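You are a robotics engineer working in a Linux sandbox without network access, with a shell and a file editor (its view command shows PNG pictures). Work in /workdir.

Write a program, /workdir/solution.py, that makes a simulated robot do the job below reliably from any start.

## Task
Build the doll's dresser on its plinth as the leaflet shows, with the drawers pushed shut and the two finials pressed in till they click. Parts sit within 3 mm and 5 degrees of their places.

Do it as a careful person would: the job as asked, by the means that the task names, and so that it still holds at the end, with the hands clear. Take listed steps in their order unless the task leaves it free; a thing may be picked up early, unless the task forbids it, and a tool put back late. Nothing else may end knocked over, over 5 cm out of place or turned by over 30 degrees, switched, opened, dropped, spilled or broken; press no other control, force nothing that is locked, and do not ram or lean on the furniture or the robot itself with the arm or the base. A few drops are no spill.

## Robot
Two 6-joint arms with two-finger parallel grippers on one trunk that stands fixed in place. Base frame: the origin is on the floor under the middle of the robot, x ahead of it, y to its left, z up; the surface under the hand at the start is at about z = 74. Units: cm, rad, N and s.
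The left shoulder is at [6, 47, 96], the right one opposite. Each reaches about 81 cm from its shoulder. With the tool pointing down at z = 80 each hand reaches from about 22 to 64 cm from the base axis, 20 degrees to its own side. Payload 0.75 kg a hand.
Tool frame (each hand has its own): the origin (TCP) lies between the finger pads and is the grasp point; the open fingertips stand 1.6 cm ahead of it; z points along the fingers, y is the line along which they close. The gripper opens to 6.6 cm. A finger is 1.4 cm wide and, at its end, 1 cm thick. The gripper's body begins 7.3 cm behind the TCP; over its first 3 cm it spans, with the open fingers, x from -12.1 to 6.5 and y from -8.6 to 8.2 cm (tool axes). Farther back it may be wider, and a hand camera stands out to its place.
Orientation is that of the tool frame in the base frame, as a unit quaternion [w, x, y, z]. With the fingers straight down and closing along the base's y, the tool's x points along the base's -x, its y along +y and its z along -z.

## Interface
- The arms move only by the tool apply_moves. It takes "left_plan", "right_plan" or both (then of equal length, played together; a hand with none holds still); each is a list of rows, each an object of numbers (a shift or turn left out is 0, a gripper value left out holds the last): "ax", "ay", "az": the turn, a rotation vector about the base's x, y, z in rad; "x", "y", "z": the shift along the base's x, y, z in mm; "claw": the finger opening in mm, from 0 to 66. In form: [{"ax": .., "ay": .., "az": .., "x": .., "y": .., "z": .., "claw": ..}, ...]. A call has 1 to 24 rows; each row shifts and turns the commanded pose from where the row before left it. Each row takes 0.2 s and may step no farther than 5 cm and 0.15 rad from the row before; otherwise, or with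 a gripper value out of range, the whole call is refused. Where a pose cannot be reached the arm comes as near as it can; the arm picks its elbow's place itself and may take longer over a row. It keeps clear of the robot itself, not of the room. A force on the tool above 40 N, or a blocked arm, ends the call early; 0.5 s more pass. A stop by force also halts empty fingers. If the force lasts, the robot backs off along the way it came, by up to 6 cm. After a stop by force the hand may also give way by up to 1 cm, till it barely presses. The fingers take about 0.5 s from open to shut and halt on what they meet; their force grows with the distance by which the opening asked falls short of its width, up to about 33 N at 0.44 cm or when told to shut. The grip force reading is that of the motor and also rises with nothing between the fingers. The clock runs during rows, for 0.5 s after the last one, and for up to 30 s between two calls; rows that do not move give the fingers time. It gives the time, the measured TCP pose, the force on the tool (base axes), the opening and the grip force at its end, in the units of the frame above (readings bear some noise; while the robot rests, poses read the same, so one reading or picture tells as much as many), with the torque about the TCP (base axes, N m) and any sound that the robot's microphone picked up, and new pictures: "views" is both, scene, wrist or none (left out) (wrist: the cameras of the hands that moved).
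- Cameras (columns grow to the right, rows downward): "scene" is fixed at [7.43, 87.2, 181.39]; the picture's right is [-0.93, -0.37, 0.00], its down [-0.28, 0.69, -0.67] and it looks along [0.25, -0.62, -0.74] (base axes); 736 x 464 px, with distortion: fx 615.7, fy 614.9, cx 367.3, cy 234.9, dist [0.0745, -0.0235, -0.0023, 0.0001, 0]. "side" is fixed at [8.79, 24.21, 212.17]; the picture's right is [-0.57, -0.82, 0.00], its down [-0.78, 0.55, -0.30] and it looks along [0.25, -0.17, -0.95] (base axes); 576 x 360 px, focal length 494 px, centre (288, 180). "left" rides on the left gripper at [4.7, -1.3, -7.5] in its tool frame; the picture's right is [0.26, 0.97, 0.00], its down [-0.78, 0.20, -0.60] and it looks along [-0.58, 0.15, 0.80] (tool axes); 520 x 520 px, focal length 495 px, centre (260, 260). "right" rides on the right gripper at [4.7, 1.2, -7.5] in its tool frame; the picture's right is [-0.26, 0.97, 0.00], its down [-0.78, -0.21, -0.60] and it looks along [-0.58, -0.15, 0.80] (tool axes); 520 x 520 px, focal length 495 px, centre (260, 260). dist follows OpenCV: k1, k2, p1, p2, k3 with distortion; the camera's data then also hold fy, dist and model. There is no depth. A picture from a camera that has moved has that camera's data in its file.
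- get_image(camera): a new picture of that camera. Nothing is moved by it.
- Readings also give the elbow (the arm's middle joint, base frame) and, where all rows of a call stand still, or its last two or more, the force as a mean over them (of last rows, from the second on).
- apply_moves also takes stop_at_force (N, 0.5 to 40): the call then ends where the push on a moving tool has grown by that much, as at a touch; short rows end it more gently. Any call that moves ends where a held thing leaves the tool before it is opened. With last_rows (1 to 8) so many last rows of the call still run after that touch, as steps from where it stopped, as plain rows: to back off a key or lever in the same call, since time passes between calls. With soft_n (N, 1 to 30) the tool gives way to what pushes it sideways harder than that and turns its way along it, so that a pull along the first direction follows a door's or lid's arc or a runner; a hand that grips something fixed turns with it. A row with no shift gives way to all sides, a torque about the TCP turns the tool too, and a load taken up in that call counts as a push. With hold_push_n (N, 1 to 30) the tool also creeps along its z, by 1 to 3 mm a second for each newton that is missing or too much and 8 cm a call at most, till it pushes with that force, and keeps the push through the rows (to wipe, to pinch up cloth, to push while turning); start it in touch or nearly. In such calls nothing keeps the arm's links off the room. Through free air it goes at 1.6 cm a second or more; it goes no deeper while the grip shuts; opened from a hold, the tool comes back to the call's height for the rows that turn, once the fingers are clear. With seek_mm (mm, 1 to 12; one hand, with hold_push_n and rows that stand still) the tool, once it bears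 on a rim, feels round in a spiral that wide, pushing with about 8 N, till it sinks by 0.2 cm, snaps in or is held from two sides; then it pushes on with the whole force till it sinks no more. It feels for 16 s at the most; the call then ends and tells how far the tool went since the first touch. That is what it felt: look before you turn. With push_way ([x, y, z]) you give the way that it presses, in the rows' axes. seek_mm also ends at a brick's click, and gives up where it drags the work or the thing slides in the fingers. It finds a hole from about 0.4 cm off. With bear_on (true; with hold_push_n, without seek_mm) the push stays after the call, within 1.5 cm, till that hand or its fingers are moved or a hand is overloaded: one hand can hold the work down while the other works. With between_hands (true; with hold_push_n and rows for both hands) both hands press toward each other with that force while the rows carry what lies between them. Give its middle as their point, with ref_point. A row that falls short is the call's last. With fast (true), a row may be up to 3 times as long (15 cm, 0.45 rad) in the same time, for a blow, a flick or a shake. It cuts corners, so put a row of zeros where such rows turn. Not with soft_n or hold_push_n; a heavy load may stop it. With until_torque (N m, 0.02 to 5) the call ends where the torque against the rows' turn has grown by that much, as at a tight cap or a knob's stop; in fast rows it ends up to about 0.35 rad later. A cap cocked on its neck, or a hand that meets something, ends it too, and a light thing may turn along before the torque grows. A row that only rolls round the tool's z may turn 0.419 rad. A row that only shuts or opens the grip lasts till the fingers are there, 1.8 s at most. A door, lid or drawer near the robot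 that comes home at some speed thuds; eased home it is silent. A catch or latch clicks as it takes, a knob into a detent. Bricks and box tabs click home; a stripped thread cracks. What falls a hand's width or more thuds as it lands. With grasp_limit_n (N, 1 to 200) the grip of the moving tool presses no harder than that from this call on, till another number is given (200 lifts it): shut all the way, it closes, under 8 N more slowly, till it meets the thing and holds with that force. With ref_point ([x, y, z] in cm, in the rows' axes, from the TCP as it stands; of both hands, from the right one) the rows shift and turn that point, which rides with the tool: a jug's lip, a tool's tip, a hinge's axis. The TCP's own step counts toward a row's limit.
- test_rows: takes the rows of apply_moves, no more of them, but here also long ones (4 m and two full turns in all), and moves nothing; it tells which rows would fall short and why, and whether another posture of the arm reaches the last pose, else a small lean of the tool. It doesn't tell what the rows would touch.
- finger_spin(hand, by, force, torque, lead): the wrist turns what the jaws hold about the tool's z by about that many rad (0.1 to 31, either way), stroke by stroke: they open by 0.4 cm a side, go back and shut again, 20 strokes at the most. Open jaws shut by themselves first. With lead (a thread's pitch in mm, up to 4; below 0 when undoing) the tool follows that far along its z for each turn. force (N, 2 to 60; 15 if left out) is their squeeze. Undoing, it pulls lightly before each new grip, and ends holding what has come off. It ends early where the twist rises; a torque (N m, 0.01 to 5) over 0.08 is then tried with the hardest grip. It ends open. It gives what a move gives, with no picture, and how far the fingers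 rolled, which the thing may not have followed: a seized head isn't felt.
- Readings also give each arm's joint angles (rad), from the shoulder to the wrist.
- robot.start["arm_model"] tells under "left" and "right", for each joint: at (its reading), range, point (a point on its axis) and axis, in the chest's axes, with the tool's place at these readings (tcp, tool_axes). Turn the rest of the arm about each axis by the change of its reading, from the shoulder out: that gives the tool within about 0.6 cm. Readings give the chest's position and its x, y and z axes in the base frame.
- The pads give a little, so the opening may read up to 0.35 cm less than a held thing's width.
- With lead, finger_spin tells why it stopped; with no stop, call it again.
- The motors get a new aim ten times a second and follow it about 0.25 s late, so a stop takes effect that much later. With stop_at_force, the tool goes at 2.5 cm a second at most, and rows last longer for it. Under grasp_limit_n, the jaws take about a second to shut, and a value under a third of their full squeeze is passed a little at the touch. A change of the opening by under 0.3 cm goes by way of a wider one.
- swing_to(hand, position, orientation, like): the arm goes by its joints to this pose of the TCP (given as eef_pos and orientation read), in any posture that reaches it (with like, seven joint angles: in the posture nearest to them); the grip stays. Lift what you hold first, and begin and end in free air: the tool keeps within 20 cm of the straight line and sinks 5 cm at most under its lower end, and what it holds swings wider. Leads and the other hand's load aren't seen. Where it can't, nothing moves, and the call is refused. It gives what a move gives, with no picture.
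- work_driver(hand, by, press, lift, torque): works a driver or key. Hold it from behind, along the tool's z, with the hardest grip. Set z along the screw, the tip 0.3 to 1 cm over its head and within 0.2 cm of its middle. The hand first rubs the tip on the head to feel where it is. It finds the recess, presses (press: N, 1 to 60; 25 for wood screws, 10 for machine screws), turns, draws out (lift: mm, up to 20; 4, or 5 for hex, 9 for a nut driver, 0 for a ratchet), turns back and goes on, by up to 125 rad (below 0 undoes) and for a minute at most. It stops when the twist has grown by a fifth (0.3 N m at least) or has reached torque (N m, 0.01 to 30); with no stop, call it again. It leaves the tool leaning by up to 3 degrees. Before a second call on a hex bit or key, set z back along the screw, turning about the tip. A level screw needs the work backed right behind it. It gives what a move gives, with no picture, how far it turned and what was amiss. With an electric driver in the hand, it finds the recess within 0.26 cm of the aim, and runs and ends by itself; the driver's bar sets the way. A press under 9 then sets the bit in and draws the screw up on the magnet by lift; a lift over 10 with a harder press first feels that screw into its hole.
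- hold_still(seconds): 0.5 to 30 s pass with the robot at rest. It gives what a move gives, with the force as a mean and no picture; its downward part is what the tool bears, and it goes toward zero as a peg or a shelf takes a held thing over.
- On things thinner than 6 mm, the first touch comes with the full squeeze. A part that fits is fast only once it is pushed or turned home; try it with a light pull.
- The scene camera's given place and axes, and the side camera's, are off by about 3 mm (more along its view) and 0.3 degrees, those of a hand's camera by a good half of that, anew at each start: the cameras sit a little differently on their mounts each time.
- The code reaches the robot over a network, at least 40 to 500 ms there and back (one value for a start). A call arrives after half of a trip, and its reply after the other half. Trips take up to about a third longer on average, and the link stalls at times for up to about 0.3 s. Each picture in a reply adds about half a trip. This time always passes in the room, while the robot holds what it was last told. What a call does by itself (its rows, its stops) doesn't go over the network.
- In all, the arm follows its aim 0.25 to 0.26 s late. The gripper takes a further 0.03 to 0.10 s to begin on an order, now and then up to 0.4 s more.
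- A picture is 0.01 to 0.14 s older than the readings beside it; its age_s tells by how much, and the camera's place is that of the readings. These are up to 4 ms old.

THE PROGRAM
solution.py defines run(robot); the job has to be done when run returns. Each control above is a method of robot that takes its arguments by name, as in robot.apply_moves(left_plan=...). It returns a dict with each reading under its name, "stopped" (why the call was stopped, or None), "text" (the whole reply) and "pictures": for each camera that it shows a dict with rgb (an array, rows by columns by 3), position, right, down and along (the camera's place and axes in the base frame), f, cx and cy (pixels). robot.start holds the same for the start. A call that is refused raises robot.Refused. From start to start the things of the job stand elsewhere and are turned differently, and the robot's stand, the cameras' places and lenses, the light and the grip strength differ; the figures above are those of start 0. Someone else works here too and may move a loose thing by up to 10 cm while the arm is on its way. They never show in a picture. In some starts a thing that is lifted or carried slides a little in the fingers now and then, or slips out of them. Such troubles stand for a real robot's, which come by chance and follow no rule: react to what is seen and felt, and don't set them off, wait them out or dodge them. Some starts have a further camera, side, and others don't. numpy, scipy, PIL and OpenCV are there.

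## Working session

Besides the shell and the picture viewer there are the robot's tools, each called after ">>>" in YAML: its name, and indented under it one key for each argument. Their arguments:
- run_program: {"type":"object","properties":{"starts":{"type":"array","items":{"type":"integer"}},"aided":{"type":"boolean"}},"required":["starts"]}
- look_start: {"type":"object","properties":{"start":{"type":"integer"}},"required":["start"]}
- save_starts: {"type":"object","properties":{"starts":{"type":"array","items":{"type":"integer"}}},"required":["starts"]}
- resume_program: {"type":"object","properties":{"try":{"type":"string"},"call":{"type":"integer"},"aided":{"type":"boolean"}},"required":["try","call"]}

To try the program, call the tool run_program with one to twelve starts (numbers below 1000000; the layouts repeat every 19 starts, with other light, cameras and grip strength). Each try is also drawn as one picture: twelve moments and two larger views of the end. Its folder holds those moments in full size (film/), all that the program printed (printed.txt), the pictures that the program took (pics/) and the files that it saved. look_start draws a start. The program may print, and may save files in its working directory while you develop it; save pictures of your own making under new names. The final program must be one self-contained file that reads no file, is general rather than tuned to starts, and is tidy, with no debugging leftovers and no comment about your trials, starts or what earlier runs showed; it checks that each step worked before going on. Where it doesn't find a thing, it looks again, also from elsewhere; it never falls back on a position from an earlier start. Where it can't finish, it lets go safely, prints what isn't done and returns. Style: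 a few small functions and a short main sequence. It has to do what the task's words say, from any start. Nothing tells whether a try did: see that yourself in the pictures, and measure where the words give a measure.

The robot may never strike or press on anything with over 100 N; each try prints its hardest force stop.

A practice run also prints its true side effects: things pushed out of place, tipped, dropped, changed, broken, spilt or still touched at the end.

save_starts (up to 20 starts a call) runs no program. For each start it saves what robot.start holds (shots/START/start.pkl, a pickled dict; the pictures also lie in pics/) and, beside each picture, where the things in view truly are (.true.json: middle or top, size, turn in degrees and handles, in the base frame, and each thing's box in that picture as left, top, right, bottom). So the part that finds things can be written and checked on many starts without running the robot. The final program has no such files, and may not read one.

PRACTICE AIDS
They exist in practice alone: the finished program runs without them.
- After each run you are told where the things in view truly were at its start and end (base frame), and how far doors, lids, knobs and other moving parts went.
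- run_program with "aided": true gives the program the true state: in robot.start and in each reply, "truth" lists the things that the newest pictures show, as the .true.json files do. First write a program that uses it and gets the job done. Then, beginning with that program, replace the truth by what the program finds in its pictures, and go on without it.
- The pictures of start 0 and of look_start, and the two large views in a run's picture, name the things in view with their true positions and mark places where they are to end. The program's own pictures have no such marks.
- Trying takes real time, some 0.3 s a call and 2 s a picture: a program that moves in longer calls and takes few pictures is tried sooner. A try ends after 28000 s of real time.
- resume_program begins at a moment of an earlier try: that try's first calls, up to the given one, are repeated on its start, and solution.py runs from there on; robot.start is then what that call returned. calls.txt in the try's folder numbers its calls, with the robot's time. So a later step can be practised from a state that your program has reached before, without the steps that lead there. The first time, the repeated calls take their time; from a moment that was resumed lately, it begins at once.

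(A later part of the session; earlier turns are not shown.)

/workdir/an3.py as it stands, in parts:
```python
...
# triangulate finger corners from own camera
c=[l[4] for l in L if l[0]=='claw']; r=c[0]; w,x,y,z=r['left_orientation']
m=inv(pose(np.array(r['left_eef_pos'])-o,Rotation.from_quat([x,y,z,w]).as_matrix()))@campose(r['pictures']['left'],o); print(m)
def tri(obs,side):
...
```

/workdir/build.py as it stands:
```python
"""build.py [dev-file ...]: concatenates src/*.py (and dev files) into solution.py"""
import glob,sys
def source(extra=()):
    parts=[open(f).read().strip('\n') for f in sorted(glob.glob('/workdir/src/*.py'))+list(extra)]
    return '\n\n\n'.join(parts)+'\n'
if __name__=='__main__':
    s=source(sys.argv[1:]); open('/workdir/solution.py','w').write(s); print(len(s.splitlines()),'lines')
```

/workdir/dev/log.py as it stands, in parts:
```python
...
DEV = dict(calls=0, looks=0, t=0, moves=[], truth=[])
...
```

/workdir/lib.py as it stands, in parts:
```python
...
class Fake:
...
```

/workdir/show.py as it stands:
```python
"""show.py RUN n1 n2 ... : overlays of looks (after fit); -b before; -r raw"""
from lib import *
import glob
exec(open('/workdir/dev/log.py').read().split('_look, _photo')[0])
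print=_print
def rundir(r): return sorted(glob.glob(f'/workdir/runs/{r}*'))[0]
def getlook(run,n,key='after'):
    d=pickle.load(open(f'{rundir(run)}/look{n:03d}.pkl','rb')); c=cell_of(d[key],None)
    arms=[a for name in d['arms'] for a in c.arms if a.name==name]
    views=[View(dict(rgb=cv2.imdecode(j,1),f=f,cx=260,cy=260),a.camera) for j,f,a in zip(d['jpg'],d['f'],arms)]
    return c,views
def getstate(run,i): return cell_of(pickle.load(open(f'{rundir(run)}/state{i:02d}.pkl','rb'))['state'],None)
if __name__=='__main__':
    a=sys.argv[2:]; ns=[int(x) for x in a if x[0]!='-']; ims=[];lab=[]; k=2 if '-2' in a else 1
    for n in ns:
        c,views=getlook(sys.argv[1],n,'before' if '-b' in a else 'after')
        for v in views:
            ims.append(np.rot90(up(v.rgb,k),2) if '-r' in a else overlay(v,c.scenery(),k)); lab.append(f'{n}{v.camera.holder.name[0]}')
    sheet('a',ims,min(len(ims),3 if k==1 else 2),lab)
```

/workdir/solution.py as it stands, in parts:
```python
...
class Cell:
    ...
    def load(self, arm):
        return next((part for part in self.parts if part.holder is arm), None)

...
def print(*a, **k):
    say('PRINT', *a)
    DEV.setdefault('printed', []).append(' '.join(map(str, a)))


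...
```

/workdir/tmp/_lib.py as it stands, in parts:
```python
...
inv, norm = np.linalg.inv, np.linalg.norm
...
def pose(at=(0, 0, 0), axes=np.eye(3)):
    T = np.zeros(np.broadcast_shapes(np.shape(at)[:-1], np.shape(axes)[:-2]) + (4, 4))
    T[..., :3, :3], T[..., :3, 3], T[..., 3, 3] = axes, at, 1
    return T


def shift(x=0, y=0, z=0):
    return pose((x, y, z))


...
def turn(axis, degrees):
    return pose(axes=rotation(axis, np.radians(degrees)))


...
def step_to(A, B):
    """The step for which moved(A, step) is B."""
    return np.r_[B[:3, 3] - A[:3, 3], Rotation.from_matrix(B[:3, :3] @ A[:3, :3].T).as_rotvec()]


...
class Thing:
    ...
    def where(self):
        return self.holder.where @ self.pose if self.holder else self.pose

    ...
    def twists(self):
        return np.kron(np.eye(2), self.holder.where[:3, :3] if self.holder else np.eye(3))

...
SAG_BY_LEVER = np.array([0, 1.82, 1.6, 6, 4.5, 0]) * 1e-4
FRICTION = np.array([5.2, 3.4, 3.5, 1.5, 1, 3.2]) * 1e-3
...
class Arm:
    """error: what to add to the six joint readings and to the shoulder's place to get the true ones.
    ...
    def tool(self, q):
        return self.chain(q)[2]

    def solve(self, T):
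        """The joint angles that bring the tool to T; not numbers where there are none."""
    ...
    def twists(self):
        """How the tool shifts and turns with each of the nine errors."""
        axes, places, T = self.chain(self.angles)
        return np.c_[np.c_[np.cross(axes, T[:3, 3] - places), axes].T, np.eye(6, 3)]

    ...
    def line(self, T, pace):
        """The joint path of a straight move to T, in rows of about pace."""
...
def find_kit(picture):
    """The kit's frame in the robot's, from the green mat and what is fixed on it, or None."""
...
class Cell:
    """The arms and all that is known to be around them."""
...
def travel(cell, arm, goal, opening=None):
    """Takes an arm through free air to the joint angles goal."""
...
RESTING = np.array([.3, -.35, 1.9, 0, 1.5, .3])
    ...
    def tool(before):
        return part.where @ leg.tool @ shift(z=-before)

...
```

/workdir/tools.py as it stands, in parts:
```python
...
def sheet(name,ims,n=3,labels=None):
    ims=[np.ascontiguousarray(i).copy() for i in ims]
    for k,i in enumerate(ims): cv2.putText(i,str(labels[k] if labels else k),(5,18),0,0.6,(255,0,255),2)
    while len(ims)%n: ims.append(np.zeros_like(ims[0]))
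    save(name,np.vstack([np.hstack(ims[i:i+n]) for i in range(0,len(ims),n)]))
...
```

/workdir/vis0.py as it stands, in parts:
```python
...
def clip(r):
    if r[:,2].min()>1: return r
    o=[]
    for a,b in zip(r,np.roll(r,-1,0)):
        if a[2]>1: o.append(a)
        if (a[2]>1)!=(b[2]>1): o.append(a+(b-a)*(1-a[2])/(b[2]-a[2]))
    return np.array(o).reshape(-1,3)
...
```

View /workdir/tmp/a.png

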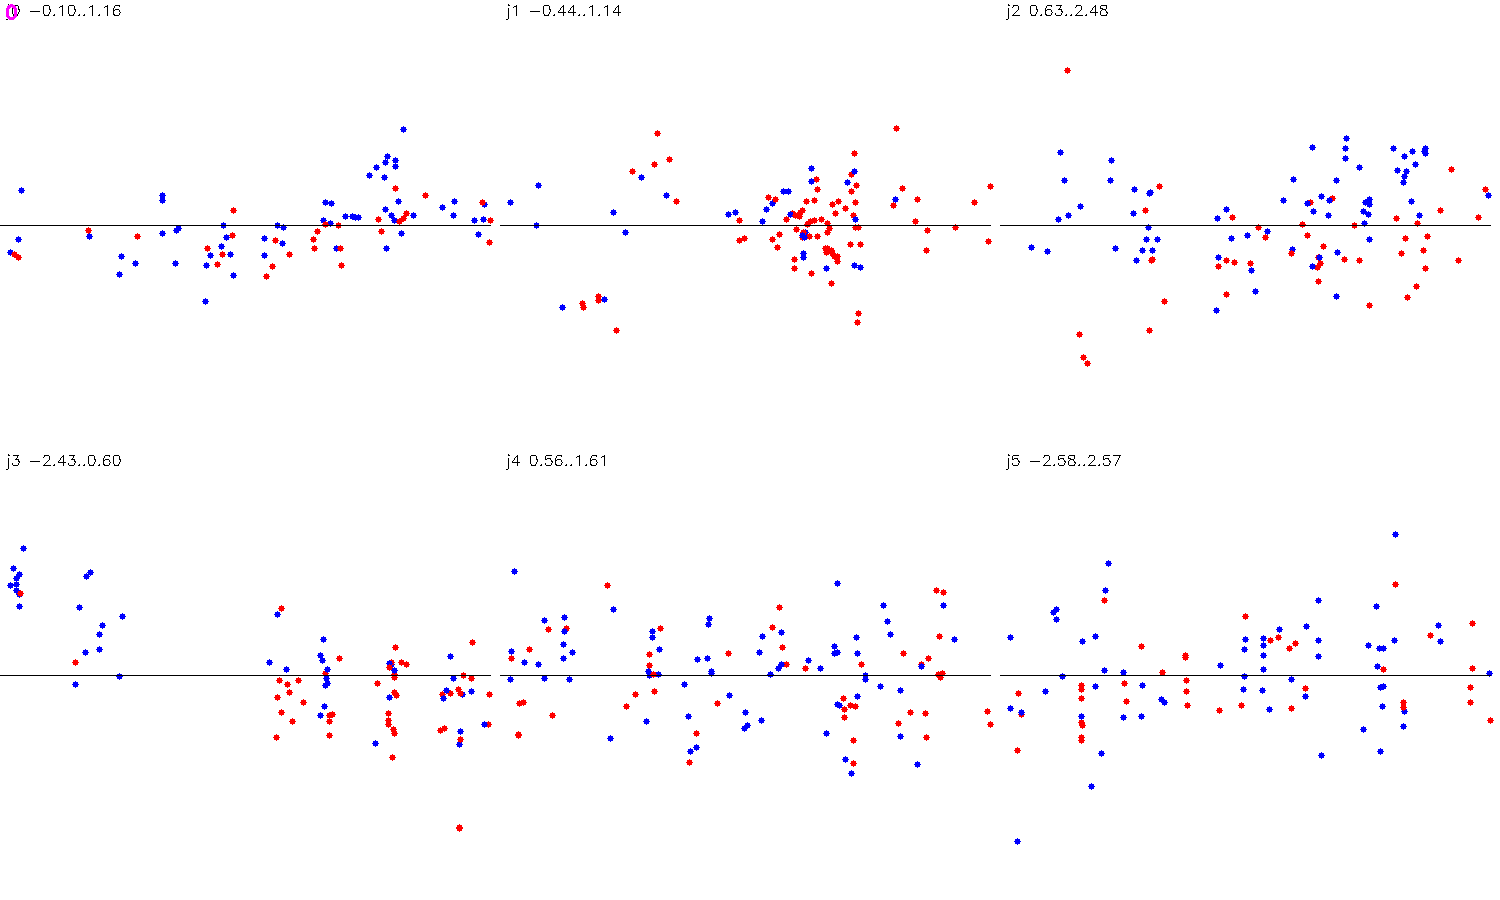

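```bash
cd /workdir && for d in 002_start1 003_start1 005_start4 006_start0 007_start1; do echo == $d; ls runs/$d | tr '\n' ' '; wc -l runs/$d/printed.txt runs/$d/calls.txt; done; head -c 3500 runs/006_start0/printed.txt; echo; head -c 2500 runs/007_start1/printed.txt
```

```text
== 002_start1
pics 0 total
== 003_start1
calls.txt film.png log.pkl printed.txt solution.py   62 runs/003_start1/printed.txt
  40 runs/003_start1/calls.txt
 102 total
== 005_start4
calls.txt film.png printed.txt solution.py    0 runs/005_start4/printed.txt
 235 runs/005_start4/calls.txt
 235 total
== 006_start0
calls.txt film.png look001.pkl look002.pkl look003.pkl look004.pkl look005.pkl look006.pkl look007.pkl look008.pkl look009.pkl look010.pkl look011.pkl look012.pkl moves.pkl printed.txt solution.py state00.pkl state01.pkl   67 runs/006_start0/printed.txt
  66 runs/006_start0/calls.txt
 133 total
== 007_start1
calls.txt film.png fr.pkl moves.pkl printed.txt solution.py    1 runs/007_start1/printed.txt
 293 runs/007_start1/calls.txt
 294 total
[0 0s] survey 
[3 7s]  look1 l -2.5 +2.3 -0.4|-3.4 +1.5 -0.9 all 1290/1661
[6 37s]  look2 r -2.1 +6.5 -3.7|+0.7 -0.9 +0.5 all 1296/1437
[6 37s] red drawer [-7.59 21.41  1.32] [-0.45 -0.59 27.26]  true-est -1.1 +0.9 +1.8 yaw 27 tilt 0
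[6 37s] red drawer [-9.53  4.12  1.41] [-177.34   28.45    0.15]  true-est +0.3 +0.8 +0.9 yaw -18 tilt 0
[6 37s] blue drawer [-17.44 -30.81   1.32] [179.74   0.05  -0.5 ]  true-est -0.6 +0.1 +1.8 yaw 0 tilt 0
[6 37s] blue drawer [ -8.38 -30.8    1.35] [-179.94   -0.44   -0.48]  true-est -1.2 -0.0 +1.5 yaw 0 tilt 0
[6 37s] === STEP 0 cupboard side
[6 37s] take cupboard side at [-16.36  12.51   4.6 ] left w0.6 at [0.  0.  2.6] z[ 0.64  0.   -0.77] cam[0.8 0.  0.6]
[9 57s]  look3 l +3.4 -0.2 +1.4|+0.5 -0.4 +0.2 all 504/768
[9 57s]      cupboard side 111/202 at [-16.37  12.4    4.6 ] [-1.7 -0.3  0.3] changed -0.1 -1.1 +0.0|-1.6 -0.2 +0.2 true-est +0.7 +1.0 +0.0 yaw 0 tilt 0
[10 59s]        l move -0.8 +3.0 -6.4 miss +0.3 +0.2 -0.2|+0.1 -0.1 -0.1 F [1.8, -7.1, -3.7] open 6.61 
[11 60s]        l move +15.9 -0.7 -18.9 miss +2.5 -2.5 +3.0|-0.5 -0.4 +0.1 F [-4.2, 5.2, 3.9] open 1.59 
[12 62s]        l move +0.7 +2.4 -6.9 miss +0.5 +0.2 -0.1|+0.0 +0.0 +0.0 F [0.1, -0.7, 4.1] open 1.59 
[14 66s]        l move +0.0 -0.0 +33.0 miss +1.4 -0.4 +2.1|-0.4 -0.2 +0.4 F [-0.5, 1.4, -5.9] open 0.57 
[14 66s] fit_in cupboard side to [-0.35 -6.2   4.9 ]
[18 75s]  look4 l -0.9 -1.4 +0.4|-0.4 +0.3 +0.2 r +2.8 -0.5 +4.7|+0.2 -0.4 -0.5 all 2194/2651
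[18 75s]      cupboard side 247/324 at [-0.55 -6.18  6.43] [0.1 1.4 0.5] changed -0.6 -0.9 -0.4|+0.2 -0.5 -0.1 true-est +0.5 -0.2 -0.3 yaw 0 tilt 1
[19 77s]        l move +1.4 -0.1 -3.5 miss -0.0 -0.7 +1.3|-0.0 +0.3 +0.1 F [5.5, -7.9, 0.2] open 0.57 
[20 79s]        l move +0.0 +0.7 -1.3 miss -0.3 -1.1 -0.3|-0.1 +0.3 -0.1 F [4.6, -9.0, -0.1] open 0.57 
[21 80s]        l move +0.3 +1.1 +0.3 miss -0.8 -1.0 -3.2|+0.0 -0.1 -0.2 F [9.1, -14.1, -1.8] open 0.57 
[22 81s]        l move +0.8 +1.0 +3.2 miss -1.4 -2.0 -1.4|-0.1 +0.3 -0.3 F [2.2, -3.6, -4.1] open 0.57 
[24 81s]  look5 l +0.1 +1.3 -0.5|+0.1 +0.1 +0.1 r -0.7 -0.5 -1.5|-0.0 +0.0 -0.0 all 2037/2527
[24 81s]      cupboard side 228/312 at [-0.49 -6.27  5.9 ] [ 0.1  0.4 -0.2] changed -0.1 -0.0 +0.0|+0.0 -0.1 +0.0 true-est -0.1 -0.3 -0.0 yaw 0 tilt 0
[25 83s]        l move +1.2 +0.7 +2.1 miss -1.4 +0.5 -4.2|+0.0 +0.2 -0.2 F [8.8, -13.1, -3.0] open 0.57 
[26 84s]        l move +1.4 -0.5 +4.2 miss -0.4 +0.5 -2.0|-0.1 +0.2 -0.0 F [-6.2, 10.0, -0.6] open 0.57 
[27 86s]        l move +0.4 -0.5 +2.0 miss +0.7 +0.5 +2.4|-0.2 +0.1 +0.4 F [-9.1, 12.2, -0.3] open 0.57 
[28 87s]        l move -0.7 -0.5 -2.4 miss -1.3 +1.4 -4.0|+0.5 +0.2 -0.1 F [4.1, -5.0, 2.2] open 0.57 
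[29 88s]        l move +1.3 -1.4 -4.0 miss +0.5 +0.9 -3.2|+0.0 +0.6 +0.2 F [-7.8, 14.1, 4.1] open 0.57 push [-0. -0. -2.]
[30 89s]        l move -0.5 -0.9 -0.8 miss +0.1 +1.6 -1.1|-0.1 +0.6 +0.5 F [3.2, -2.6, 5.4] open 0.57 push [-0. -0. -4.]
[32 89s]  look6 l -0.1 -1.2 +1.3|-0.1 -0.1 -0.1 r -0.2 -1.5 -0.7|+0.0 +0.1 +0.0 all 1861/2620
[32 89s]      cupboard side 212/303 at [-0.38 -6.17  4.94] [-0.3  0.5  0.4] changed +0.0 -0.0 -0.0|+0.0 +0.0 -0.0 true-est -0.2 -0.3 -0.4 yaw 0 tilt 0
[32 89s] let_go 
[34 94s]        l move -22.5 +0.2 +26.8 miss -0.1 +1.2 -5.4|+0.8 +0.3 -0.3 F [8.8, -12.1, -3.3] open 1.57 
[36 94s]  look7 l -0.0 +0.4 -0.4|+0.1 +0.1 +0.1 r -0.0 -0.3 -0.2|-0.0 +0.0 -0.0 all 2012/2806
[36 94s]      cupboard side 391/497 at [-0.35 -6.18  5.  ] [-0.1 -0.4  0.4] changed +0.3 -
[293 595s] real 479 cpu 8wc: runs/002_start1/printed.txt: No such file or directory
wc: runs/002_start1/calls.txt: No such file or directory
```

```bash
cd /workdir && awk '/^def dev_run/,0' runs/007_start1/solution.py | head -50; python3 - <<'E'
import pickle,numpy as np
np.set_printoptions(linewidth=200,suppress=True,precision=1)
d=pickle.load(open('runs/007_start1/fr.pkl','rb')); print(len(d), d[0])
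E
```

```text
def dev_run(robot):
    DEV['loud'] = 0
    cell = Cell(robot, find_kit(robot.start["pictures"]["scene"]))
    data = []
    for arm in cell.arms:
        travel(cell, cell.other(arm), RESTING)
        n = 0
        while n < 16:
            T = pose((dice.uniform(-18, 2), -arm.sign * dice.uniform(-6, 28), dice.uniform(12, 22))) @ turn(Z, dice.uniform(-60, 60)) @ turn(Y, 180 - dice.uniform(0, 90)) @ turn(Z, dice.uniform(-180, 180))
            q = arm.solve(T)
            if not strain(q) < .3 or room_for_arm(arm, q[None], OPEN, cell.obstacles())[0] < 3: continue
            n += 1
            try:
                travel(cell, arm, q)
                centre = arm.order.copy()
                for k in range(7):
                    size = dice.choice([.6, 1, 1.5])
                    side = dice.choice([-1, 1], 6)
                    order = arm.reading - (0, .02, .014, 0, .002, 0) + side * (np.array([.007, .02, .014, .005, .003, .005]) + dice.uniform(0, .012, 6) * size)
                    count = dice.choice([1, 2, 4])
                    o0, r0 = arm.order, arm.reading
                    rep = arm.send(np.linspace(o0, order, count + 1)[1:])
                    data.append((arm.name, r0, o0, order, arm.reading, count, rep[arm.name + '_ft_force'], rep[arm.name + '_torque']))
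            except Mishap as e:
                say(e)
    pickle.dump(data, open('fr.pkl', 'wb'))
224 ('left', array([ 1.1,  0.1,  1.7, -0.6,  0.9,  0.5]), array([ 1.1,  0.1,  1.7, -0.6,  0.9,  0.5]), array([ 1.1,  0.1,  1.7, -0.6,  0.9,  0.5]), array([ 1.1,  0.2,  1.7, -0.6,  0.9,  0.5]), np.int64(1), [1.2, 0.0, 3.7], [-0.03, 0.05, -0.05])
```

```bash
cd /workdir && cat > dev/e1.py <<'E'
def dev_run(robot):
    DEV['loud'] = 0
    cell = Cell(robot, find_kit(robot.start["pictures"]["scene"]))
    arm = cell.arms[0]; data = []
    travel(cell, cell.arms[1], RESTING)
    flat = cell.arms[0].kit[1, 3] > 12
    T = pose((-10, 3, 16)) @ turn(Z, -10) @ turn(Y, 90 if flat else 150) @ turn(Z, 90 if flat else 180)
    if not np.isfinite(arm.solve(T)).all(): T = T @ turn(Z, 180)
    travel(cell, arm, arm.solve(T))
    def do(tag, rows):
        r = robot.apply_moves(left_plan=rows)
        data.append((tag, rows, {k: v for k, v in r.items() if k.startswith('left') or k == 't'}))
    do('pre', [dict(x=3)] * 5)
    for _ in range(3): do('zero', [dict(x=0)])
    for _ in range(8): do('tiny', [dict(x=.02)])
    for _ in range(30): do('x+', [dict(x=.5)])
    for _ in range(40): do('x-', [dict(x=-.5)])
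    for _ in range(7):
        do('A', [dict(x=4)] * 5); do('B', [dict(x=-4)] * 5)
    for _ in range(5):
        do('C', [dict(x=1)] * 20); do('D', [dict(x=-1)] * 20)
    for _ in range(35): do('z+', [dict(z=.7)])
    for _ in range(35): do('z-', [dict(z=-.7)])
    pickle.dump(data, open('fr.pkl', 'wb'))
E
python3 build.py dev/log.py dev/e1.py
```

```text
1910 lines
```

>>> run_program:
  starts: [2,4]

```text
start 2: the program ran to its end; ended at 202 s after 181 calls; force stops 0; side effects: none; picture: runs/011_start2/film.png
truly, at the start (base frame, cm): cupboard side middle [32.7, 15.0, 81.1], turned -90.0 degrees; cupboard side middle [32.7, 19.7, 81.1], turned -90.0 degrees; cupboard side middle [32.7, 24.4, 81.1], turned -90.0 degrees; drawer shelf middle [45.5, -15.7, 77.6], turned -90.0 degrees; dresser worktop middle [54.2, -15.7, 77.8], turned -90.0 degrees; back panel middle [55.8, 28.0, 85.0], turned -90.0 degrees; red doll drawer middle [37.1, 7.7, 78.0], turned 8.0 degrees; red doll drawer middle [39.8, 31.4, 78.0], turned 120.0 degrees; blue doll drawer middle [43.9, -27.6, 78.0], turned -105.0 degrees; blue doll drawer middle [30.6, -27.6, 78.0], turned 75.0 degrees; rack side middle [32.4, 29.5, 81.6], turned -90.0 degrees; rack side middle [32.4, 34.0, 81.6], turned -90.0 degrees; plate shelf middle [31.5, -15.7, 77.6], turned -90.0 degrees; plate shelf middle [49.9, 24.0, 77.6], turned -90.0 degrees; cornice middle [38.0, -15.7, 77.8], turned -90.0 degrees; finial middle [49.5, -28.3, 78.3], turned -90.0 degrees
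truly, at the end (base frame, cm): cupboard side middle [32.7, 15.0, 81.1], turned -90.0 degrees; cupboard side middle [32.7, 19.7, 81.1], turned -90.0 degrees; cupboard side middle [32.7, 24.4, 81.1], turned -90.0 degrees; drawer shelf middle [45.5, -15.7, 77.6], turned -90.0 degrees; dresser worktop middle [54.2, -15.7, 77.8], turned -90.0 degrees; back panel middle [55.8, 28.0, 85.0], turned -90.0 degrees; red doll drawer middle [37.1, 7.7, 78.0], turned 8.0 degrees; red doll drawer middle [39.8, 31.4, 78.0], turned 120.0 degrees; blue doll drawer middle [43.9, -27.6, 78.0], turned -105.0 degrees; blue doll drawer middle [30.6, -27.6, 78.0], turned 75.0 degrees; rack side middle [32.4, 29.5, 81.6], turned -90.0 degrees; rack side middle [32.4, 34.0, 81.6], turned -90.0 degrees; plate shelf middle [31.5, -15.7, 77.6], turned -90.0 degrees; plate shelf middle [49.9, 24.0, 77.6], turned -90.0 degrees; cornice middle [38.0, -15.7, 77.8], turned -90.0 degrees; finial middle [49.5, -28.3, 78.3], turned -90.0 degrees
[181 202s] real 165 cpu 1 step None |

start 4: the program ran to its end; ended at 223 s after 181 calls; force stops 0; side effects: none; picture: runs/011_start4/film.png
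truly, at the start (base frame, cm): cupboard side middle [32.7, 30.0, 81.1], turned -90.0 degrees; cupboard side middle [32.7, 34.7, 81.1], turned -90.0 degrees; cupboard side middle [32.7, 39.4, 81.1], turned -90.0 degrees; drawer shelf middle [45.5, -0.7, 77.6], turned -90.0 degrees; dresser worktop middle [54.2, -0.7, 77.8], turned -90.0 degrees; back panel middle [55.8, 43.0, 85.0], turned -90.0 degrees; red doll drawer middle [32.1, 20.6, 78.0], turned 40.0 degrees; red doll drawer middle [39.6, 35.6, 78.0], turned 0.0 degrees; blue doll drawer middle [40.5, -13.3, 78.0], turned -90.0 degrees; blue doll drawer middle [31.5, -13.3, 78.0], turned -90.0 degrees; rack side middle [32.4, 44.5, 81.6], turned -90.0 degrees; rack side middle [32.4, 49.0, 81.6], turned -90.0 degrees; plate shelf middle [31.5, -0.7, 77.6], turned -90.0 degrees; plate shelf middle [49.9, 39.0, 77.6], turned -90.0 degrees; cornice middle [38.0, -0.7, 77.8], turned -90.0 degrees; finial middle [49.5, -13.3, 78.3], turned -90.0 degrees
truly, at the end (base frame, cm): cupboard side middle [32.7, 30.0, 81.1], turned -90.0 degrees; cupboard side middle [32.7, 34.7, 81.1], turned -90.0 degrees; cupboard side middle [32.7, 39.4, 81.1], turned -90.0 degrees; drawer shelf middle [45.5, -0.7, 77.6], turned -90.0 degrees; dresser worktop middle [54.2, -0.7, 77.8], turned -90.0 degrees; back panel middle [55.8, 43.0, 85.0], turned -90.0 degrees; red doll drawer middle [32.1, 20.6, 78.0], turned 40.0 degrees; red doll drawer middle [39.6, 35.6, 78.0], turned 0.0 degrees; blue doll drawer middle [40.5, -13.3, 78.0], turned -90.0 degrees; blue doll drawer middle [31.5, -13.3, 78.0], turned -90.0 degrees; rack side middle [32.4, 44.5, 81.6], turned -90.0 degrees; rack side middle [32.4, 49.0, 81.6], turned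 -90.0 degrees; plate shelf middle [31.5, -0.7, 77.6], turned -90.0 degrees; plate shelf middle [49.9, 39.0, 77.6], turned -90.0 degrees; cornice middle [38.0, -0.7, 77.8], turned -90.0 degrees; finial middle [49.5, -13.3, 78.3], turned -90.0 degrees
[181 223s] real 185 cpu 1 step None |
```

```bash
cd /workdir && cat > tmp/t22.py <<'E'
import sys; sys.path.insert(0,'/workdir')
from show import *
im=np.full((1000,1500,3),255,np.uint8)
cols=[(255,0,0),(0,160,0),(0,0,255),(255,150,0),(0,180,180),(180,0,180)]
for n,run in enumerate(('011_start2','011_start4')):
    d=pickle.load(open(f'runs/{run}/fr.pkl','rb')); s=int(run[-1]); st=load(s); arm=Arm(Fake(st),'left',np.eye(4))
    P=[];Q=[];C=[];c=np.zeros(3);FK=[]
    for tag,rows,r in d:
        c=c+np.sum([[w.get(k,0) for k in 'xyz'] for w in rows],0); C.append(c)
        T=pose(r['left_eef_pos'],Rotation.from_quat(np.roll(r['left_orientation'],-1)).as_matrix()); P.append(T); Q.append(np.delete(r['left_joint angles'],2)); FK.append(step_to(arm.tool(Q[-1]),T))
    Q=np.array(Q);C=np.array(C); print(run,Q[0],'fk diff mean',np.mean(FK,0)*[10,10,10,1e3,1e3,1e3],'sd',np.std(FK,0)*[10,10,10,1e3,1e3,1e3])
    E=np.array([step_to(P[0],T) for T in P])*[10,10,10,1e3,1e3,1e3]; E[:,:3]-=C-C[0]
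    arm.base=arm.base; O=np.array([arm.solve(shift(*(c-C[0])/10)@arm.tool(Q[0])) for c in C]); D=(Q-O)*1e3
    for k in range(3): cv2.polylines(im,[np.int32(np.c_[20+np.arange(len(E))*8,120+n*500-E[:,k]*12])],False,cols[k],1,cv2.LINE_AA)
    for k in range(6): cv2.polylines(im,[np.int32(np.c_[20+np.arange(len(E))*8,370+n*500-D[:,k]*4])],False,cols[k],1,cv2.LINE_AA)
    for y in (120,370): cv2.line(im,(0,y+n*500),(1500,y+n*500),(150,150,150))
    last=None
    for i,(tag,_,_) in enumerate(d):
        if tag!=last and tag not in 'BD' and not (tag in 'AC' and last in 'BD'): cv2.putText(im,tag,(20+i*8,15+n*500),0,.5,(0,0,0)); cv2.line(im,(16+i*8,n*500),(16+i*8,n*500+500),(200,200,200))
        last=tag
    if n==1:
        for i in list(range(0,24))+list(range(82,96)): print(d[i][0],E[i].round(1),((Q[i]-Q[0])*1e3).round(1))
sheet('a',[im],1)
E
python3 tmp/t22.py
```

```text
011_start2 [ 1.    0.47  1.46 -0.49  0.91 -2.08] fk diff mean [-0.13 -0.09  0.07 -0.12  0.94  0.39] sd [0.3  0.31 0.41 1.21 0.87 1.16]
011_start4 [ 1.01  0.43  2.4  -2.29  1.36  1.33] fk diff mean [-0.05 -0.15  0.08 -1.14  0.02 -0.52] sd [0.2  0.27 0.3  1.1  1.05 1.23]
pre [0. 0. 0. 0. 0. 0.] [0. 0. 0. 0. 0. 0.]
zero [ 0.2 -0.2  0.1  0.   0.   0. ] [0. 0. 0. 0. 0. 0.]
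zero [ 0.3 -0.3  0.1  0.   0.   0. ] [0. 1. 0. 0. 0. 0.]
zero [ 0.4 -0.3  0.1  0.   0.   0. ] [ 0.  1. -1.  0.  0.  0.]
tiny [ 0.5 -0.4  0.2 -1.3 -2.9  1.1] [ 0.  1. -1.  0.  0.  0.]
tiny [ 0.6 -0.4  0.2 -1.3 -2.9  1.1] [ 0.  1. -1.  0. -2.  0.]
tiny [ 0.6 -0.4  0.2 -1.3 -2.9  1.1] [ 0.  1. -1.  0. -2.  0.]
tiny [ 0.7 -0.5  0.2 -2.2 -1.8 -0. ] [ 0.  1. -3.  0. -2.  0.]
tiny [ 0.8 -0.5  0.3 -2.2 -1.8 -0. ] [ 0.  1. -3.  0. -2.  0.]
tiny [ 0.8 -0.6  0.3 -2.2 -1.8 -0. ] [ 0.  1. -3.  0. -2.  0.]
tiny [ 0.9 -0.6  0.3 -2.2 -1.8 -0. ] [ 0.  1. -3.  0. -2.  0.]
tiny [ 0.9 -0.6  0.3 -2.2 -1.8 -0. ] [-2.  1. -3.  0. -2.  0.]
x+ [ 0.8 -0.9  0.6 -2.4 -3.8 -2. ] [-3.  1. -5. -4. -2.  0.]
x+ [ 0.6 -0.9  0.5 -2.4 -3.8 -2. ] [-3.  1. -5. -6. -2.  0.]
x+ [ 0.2 -0.9  0.5 -2.4 -3.8 -2. ] [-3.  1. -5. -6. -2.  0.]
x+ [ 0.  -0.9  0.4 -2.4 -3.8 -2. ] [-5.  3. -5. -6. -2.  0.]
x+ [ 0.7 -0.1  0.2 -1.3 -2.9  1.1] [-9.  3. -5. -9. -3.  0.]
x+ [ 0.3 -0.2 -0.3 -0.2 -2.  -2. ] [-10.   5.  -7.  -9.  -5.   0.]
x+ [ 0.  -0.7 -0.6 -1.1 -0.9 -0.9] [-10.   5.  -8.  -9.  -7.   0.]
x+ [-0.4 -0.8 -0.6 -1.1 -0.9 -0.9] [-10.   5.  -8. -11.  -7.   0.]
x+ [-0.8 -0.9 -0.5 -1.1 -0.9 -0.9] [-10.   5. -10. -11.  -7.   0.]
x+ [ 0.3 -0.1 -0.6  0.   0.   0. ] [-16.   5. -10. -16.  -9.   0.]
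x+ [ 0.1 -0.3 -0.6 -1.1 -0.9 -0.9] [-17.   5. -12. -16. -10.   0.]
x+ [-0.2 -0.4 -0.6 -1.1 -0.9 -0.9] [-17.   5. -12. -16. -10.   0.]
A [-0.2 -0.2 -1.5 -0.7  3.1 -3.1] [-45.  14. -29. -46. -26.   2.]
B [ 5.   0.  -4.8  7.6  6.3  3.1] [ 2. 14. -3.  5. -2.  2.]
A [-1.3 -0.1 -2.3  0.4  4.  -4. ] [-44.  14. -26. -44. -26.   2.]
B [ 5.   0.5 -4.5  6.5  5.4  4. ] [ 2. 14. -1.  3.  0.  2.]
A [-0.9  0.  -1.9 -0.5  5.1 -2.9] [-45.  14. -28. -46. -26.   2.]
B [ 5.5  0.1 -4.   4.4  3.6  4. ] [ 0. 14. -3.  3.  0.  2.]
A [ 0.5  0.6 -2.  -2.5  5.3 -3. ] [-49.  14. -28. -47. -28.   2.]
B [ 5.  -0.2 -4.4  4.7  7.6  4. ] [ 2. 12. -3.  7. -2.  2.]
A [-0.1  0.7 -1.8 -0.5  5.1 -2.9] [-49.  12. -26. -47. -28.   2.]
B [ 6.5 -0.4 -3.1  2.2  1.8  4. ] [-3. 12. -7.  0. -2.  2.]
A [-1.5  0.9 -2.  -0.5  5.1 -2.9] [-45.  12. -24. -44. -24.   3.]
B [ 5.4 -0.1 -4.   4.4  3.6  4. ] [ 0. 12. -3.  3. -2.  3.]
A [-0.2 -0.1 -1.3 -2.7  3.3 -2.9] [-47.  12. -29. -46. -28.   3.]
B [ 5.9  0.  -3.9  3.5  4.7  5.1] [-2. 12. -5.  3. -2.  2.]
```

View /workdir/tmp/a.png

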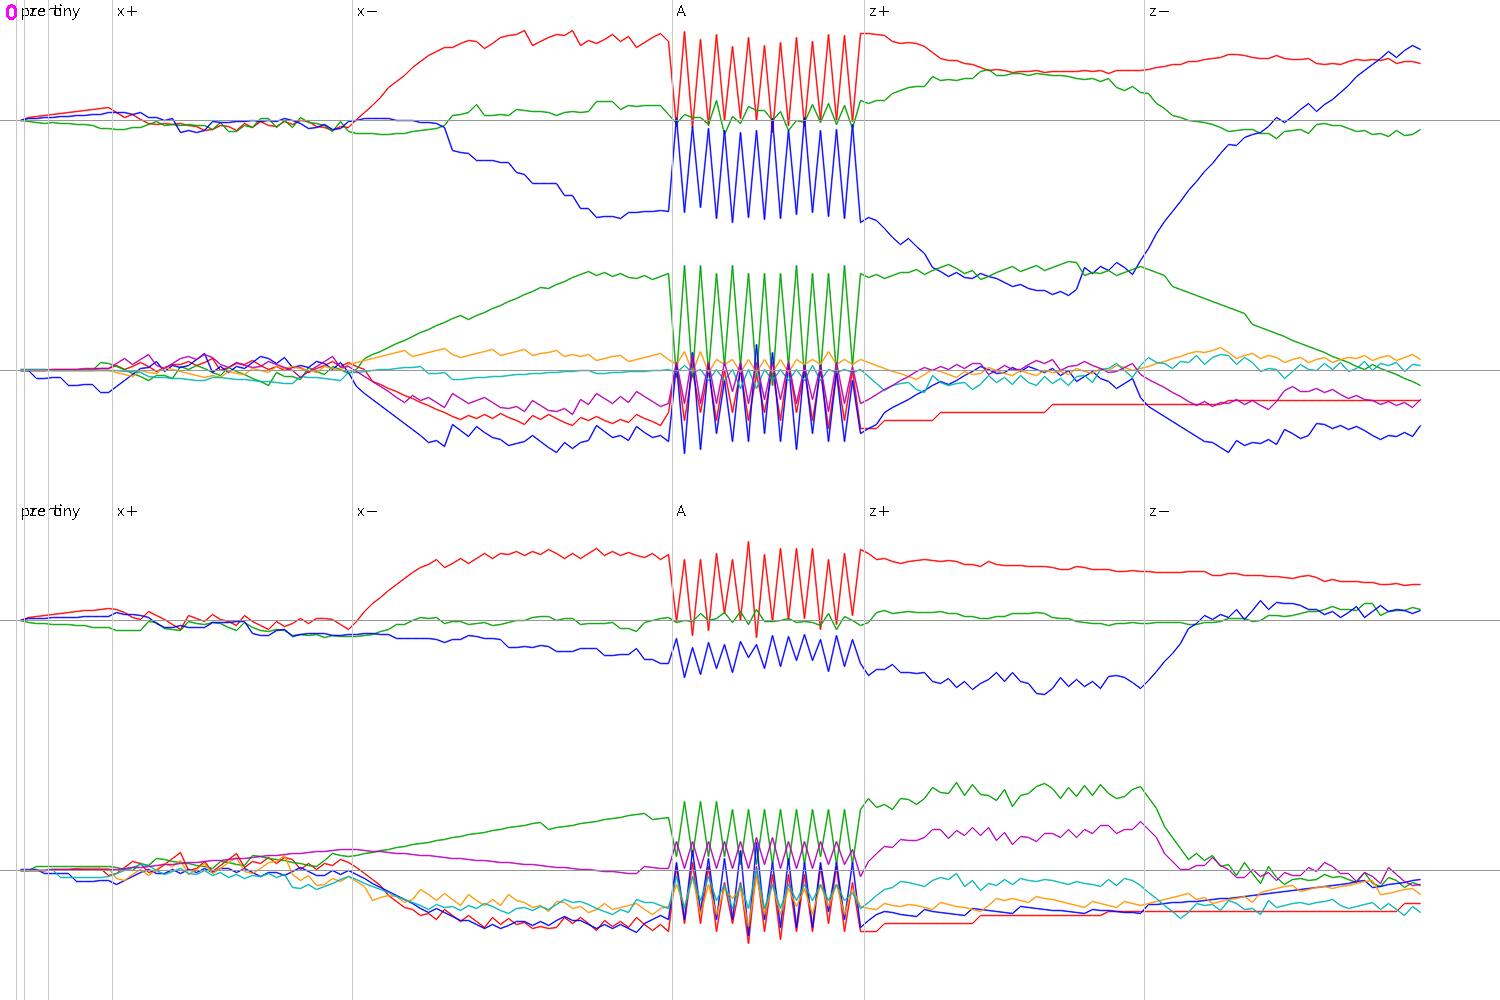

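```bash
cd /workdir && cat > tmp/t20.py <<'E'
import sys; sys.path.insert(0,'/workdir')
from show import *
rows=pickle.load(open('tmp/mv.pkl','rb'))
c=getstate('010_start4',0)
for r in rows:
    arm=[a for a in c.arms if a.name==r['name']][0]; arm.error=np.zeros(9); arm.reading=r['q']; r['J']=arm.twists()[:,:6]
    r['free']=r['force'] is None or (not r['force'].any() and r['phase'] in('take','fit_in') and r['n']<7)
seqs=collections.defaultdict(list)
for r in rows: seqs[r['run'],r['name']].append(r)
def run(p,show=False):
    J=[]
    for seq in seqs.values():
        slow=np.zeros(6); loc=np.zeros(6)
        for r in seq:
            loc=loc*np.exp(-norm(r['total'])/p['D'])
            sag=p['S']*r['lev']; h=np.clip(r['head']/.0025,-1,1)
            e=r['dev']*1e3-(sag-(p['F0']+p['FS']*abs(sag))*h+slow+loc); ok=abs(h)==1
            e=np.where(ok,e,r['miss']*1e3)
            if r['free']:
                if r['phase']!='travel': J.append(r['J']@e*1e-3)
                slow+=p['g']*np.clip(e,-12,12)*ok; loc+=p['G']*np.clip(e,-15,15)*(ok|p['all'])
    J=np.array(J)[:,:3]*10
    if show: print('cart mm',np.sqrt((J**2).mean(0)),'p90',np.percentile(abs(J),90,axis=0),'max',abs(J).max(0))
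    return np.minimum(J**2,9).mean()
p=dict(S=SAG_BY_LEVER*1e3,F0=FRICTION*1e3,FS=np.full(6,.4),g=.15,G=0,D=.3,all=False)
np.set_printoptions(precision=2)
best=run(p,True)
for al in (False,True):
  for g in (.07,.15):
    for G in (.2,.35,.5):
        print(al,g,G,[round(run(dict(p,G=G,D=D,g=g,all=al)),3) for D in (.03,.1,.3,1)])
p.update(G=.3,g=.1); best=run(p)
for it in range(3):
    for k in ('S','F0','FS'):
      for j in range(6):
        for m in (1.25,.8,1.08,.92):
            q=dict(p); q[k]=p[k].copy(); q[k][j]*=m; e=run(q)
            if e<best-2e-3: p,best=q,e
run(p,True); print(p)
E
time python3 tmp/t20.py
```

```text
cart mm [0.82 0.78 1.22] p90 [1.33 1.26 1.9 ] max [3.12 2.05 5.04]
False 0.07 0.2 [np.float64(0.843), np.float64(0.814), np.float64(0.801), np.float64(0.809)]
False 0.07 0.35 [np.float64(0.834), np.float64(0.808), np.float64(0.81), np.float64(0.835)]
False 0.07 0.5 [np.float64(0.837), np.float64(0.824), np.float64(0.848), np.float64(0.893)]
False 0.15 0.2 [np.float64(0.83), np.float64(0.814), np.float64(0.813), np.float64(0.828)]
False 0.15 0.35 [np.float64(0.829), np.float64(0.821), np.float64(0.837), np.float64(0.868)]
False 0.15 0.5 [np.float64(0.838), np.float64(0.848), np.float64(0.889), np.float64(0.94)]
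True 0.07 0.2 [np.float64(0.84), np.float64(0.81), np.float64(0.8), np.float64(0.81)]
True 0.07 0.35 [np.float64(0.83), np.float64(0.804), np.float64(0.814), np.float64(0.846)]
True 0.07 0.5 [np.float64(0.834), np.float64(0.824), np.float64(0.862), np.float64(0.919)]
True 0.15 0.2 [np.float64(0.827), np.float64(0.81), np.float64(0.811), np.float64(0.828)]
True 0.15 0.35 [np.float64(0.826), np.float64(0.818), np.float64(0.84), np.float64(0.879)]
True 0.15 0.5 [np.float64(0.835), np.float64(0.85), np.float64(0.903), np.float64(0.965)]
cart mm [0.8  0.75 1.21] p90 [1.27 1.18 1.71] max [2.99 2.2  5.28]
{'S': array([0.  , 0.18, 0.12, 0.94, 0.45, 0.  ]), 'F0': array([5.2 , 3.4 , 4.41, 1.5 , 1.  , 3.2 ]), 'FS': array([0.4, 0.4, 0.4, 0.4, 0.4, 0.4]), 'g': 0.1, 'G': 0.3, 'D': 0.3, 'all': False}
real	0m5.529s
user	0m5.496s
sys	0m0.076s
```

```bash
cd /workdir && grep -h '!!' runs/010*/log.txt runs/009*/printed.txt | cut -c1-260 | head; python3 - <<'E'
import pickle
d=pickle.load(open('/workdir/shots/0/start.pkl','rb')); print({k:v for k,v in d.items() if k not in('pictures','arm_model','text')}); print({k:v for k,v in d['pictures']['left'].items() if k!='rgb'})
E
grep -A12 'look24' runs/010_start4/log.txt | cut -c1-200 | head -5; python3 crop.py 010_start4 23 24 at=-1,0,5 k=2 h=150 cam=r
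```

```text
[113 204s]    !! apply_moves stopped in row 15 (left hand): the force on the tool passed its limit at 40 N (the readings are from after the stop) (hand on the other arm); the commanded pose is now the measured one ['stops so far: 1, the hardest at 40 N', 'stop
[90 175s]    !! apply_moves stopped in row 11 (right hand): the force on the tool passed its limit at 41 N (the readings are from after the stop) (hand on the other arm); the commanded pose is now the measured one ['stops so far: 1, the hardest at 41 N', 'stop
{'stopped': None, 't': 0.0, 'left_eef_pos': [27.34, 9.58, 107.72], 'left_orientation': [-0.005, 0.002, 1.0, 0.009], 'left_ft_force': [-0.2, 0.0, 0.7], 'left_torque': [-0.01, 0.05, 0.0], 'left_opening': 6.61, 'left_grip_force': 0.0, 'left_joint angles': [1.052, 0.272, 0.0, 1.15, 0.0, 1.74, 1.047], 'left_elbow': [13.13, 34.88, 123.19], 'right_eef_pos': [32.0, -14.98, 103.77], 'right_orientation': [-0.007, -0.003, 1.0, -0.008], 'right_ft_force': [-0.3, 0.2, 0.0], 'right_torque': [0.03, -0.01, 0.0], 'right_opening': 6.59, 'right_grip_force': 0.1, 'right_joint angles': [0.888, 0.195, 0.0, 1.395, 0.002, 1.574, 0.881], 'right_elbow': [13.12, -37.77, 124.26], 'chest position': [-0.01, -0.01, 95.99], 'chest axes': [[1.0, 0.0, 0.0], [0.0, 1.0, 0.0], [0.0, 0.0, 1.0]]}
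{'position': array([ 22.7 ,   8.17, 115.29]), 'right': array([-0.2511,  0.9677,  0.0202]), 'down': array([0.7833, 0.1909, 0.5916]), 'along': array([ 0.5686,  0.1643, -0.806 ]), 'f': 495.3, 'cx': 260.0, 'cy': 260.0, 'age_s': 0.049}
[111 223s]  look24 l -0.4 +0.2 -0.1|-0.1 +0.1 +0.0 r -0.4 +0.4 +0.0|+0.0 -0.0 +0.1 all 1077/1326 MISSED cupboard side 33/124
[111 223s]      drawer shelf 141/157 togo 1.91 off -18.7 -0.2 -0.1|+0.3 +0.3 -0.4 changed -0.1 +0.0 +0.0|+0.1 +0.1 -0.0 true-est +0.1 +0.3 -0.2 yaw 0 tilt 0
[112 227s]        l move +18.4 +0.2 -0.0 miss -1.5 -0.2 +0.2|+0.3 +0.4 -0.3 F [-12.0, 5.0, 1.9] open 4.4/33.1 
[114 227s]  look25 l +0.2 +0.4 +0.2|+0.1 -0.2 -0.0 r -0.1 +0.2 -0.1|+0.0 +0.0 +0.0 all 1119/1413
[114 227s]      drawer shelf 79/87 togo 0.19 off -1.6 +0.1 +0.2|+0.5 +0.2 -0.4 changed -0.0 +0.0 +0.1|-0.0 +0.1 +0.0 true-est -0.1 -0.1 -0.4 yaw 0 tilt 0
```

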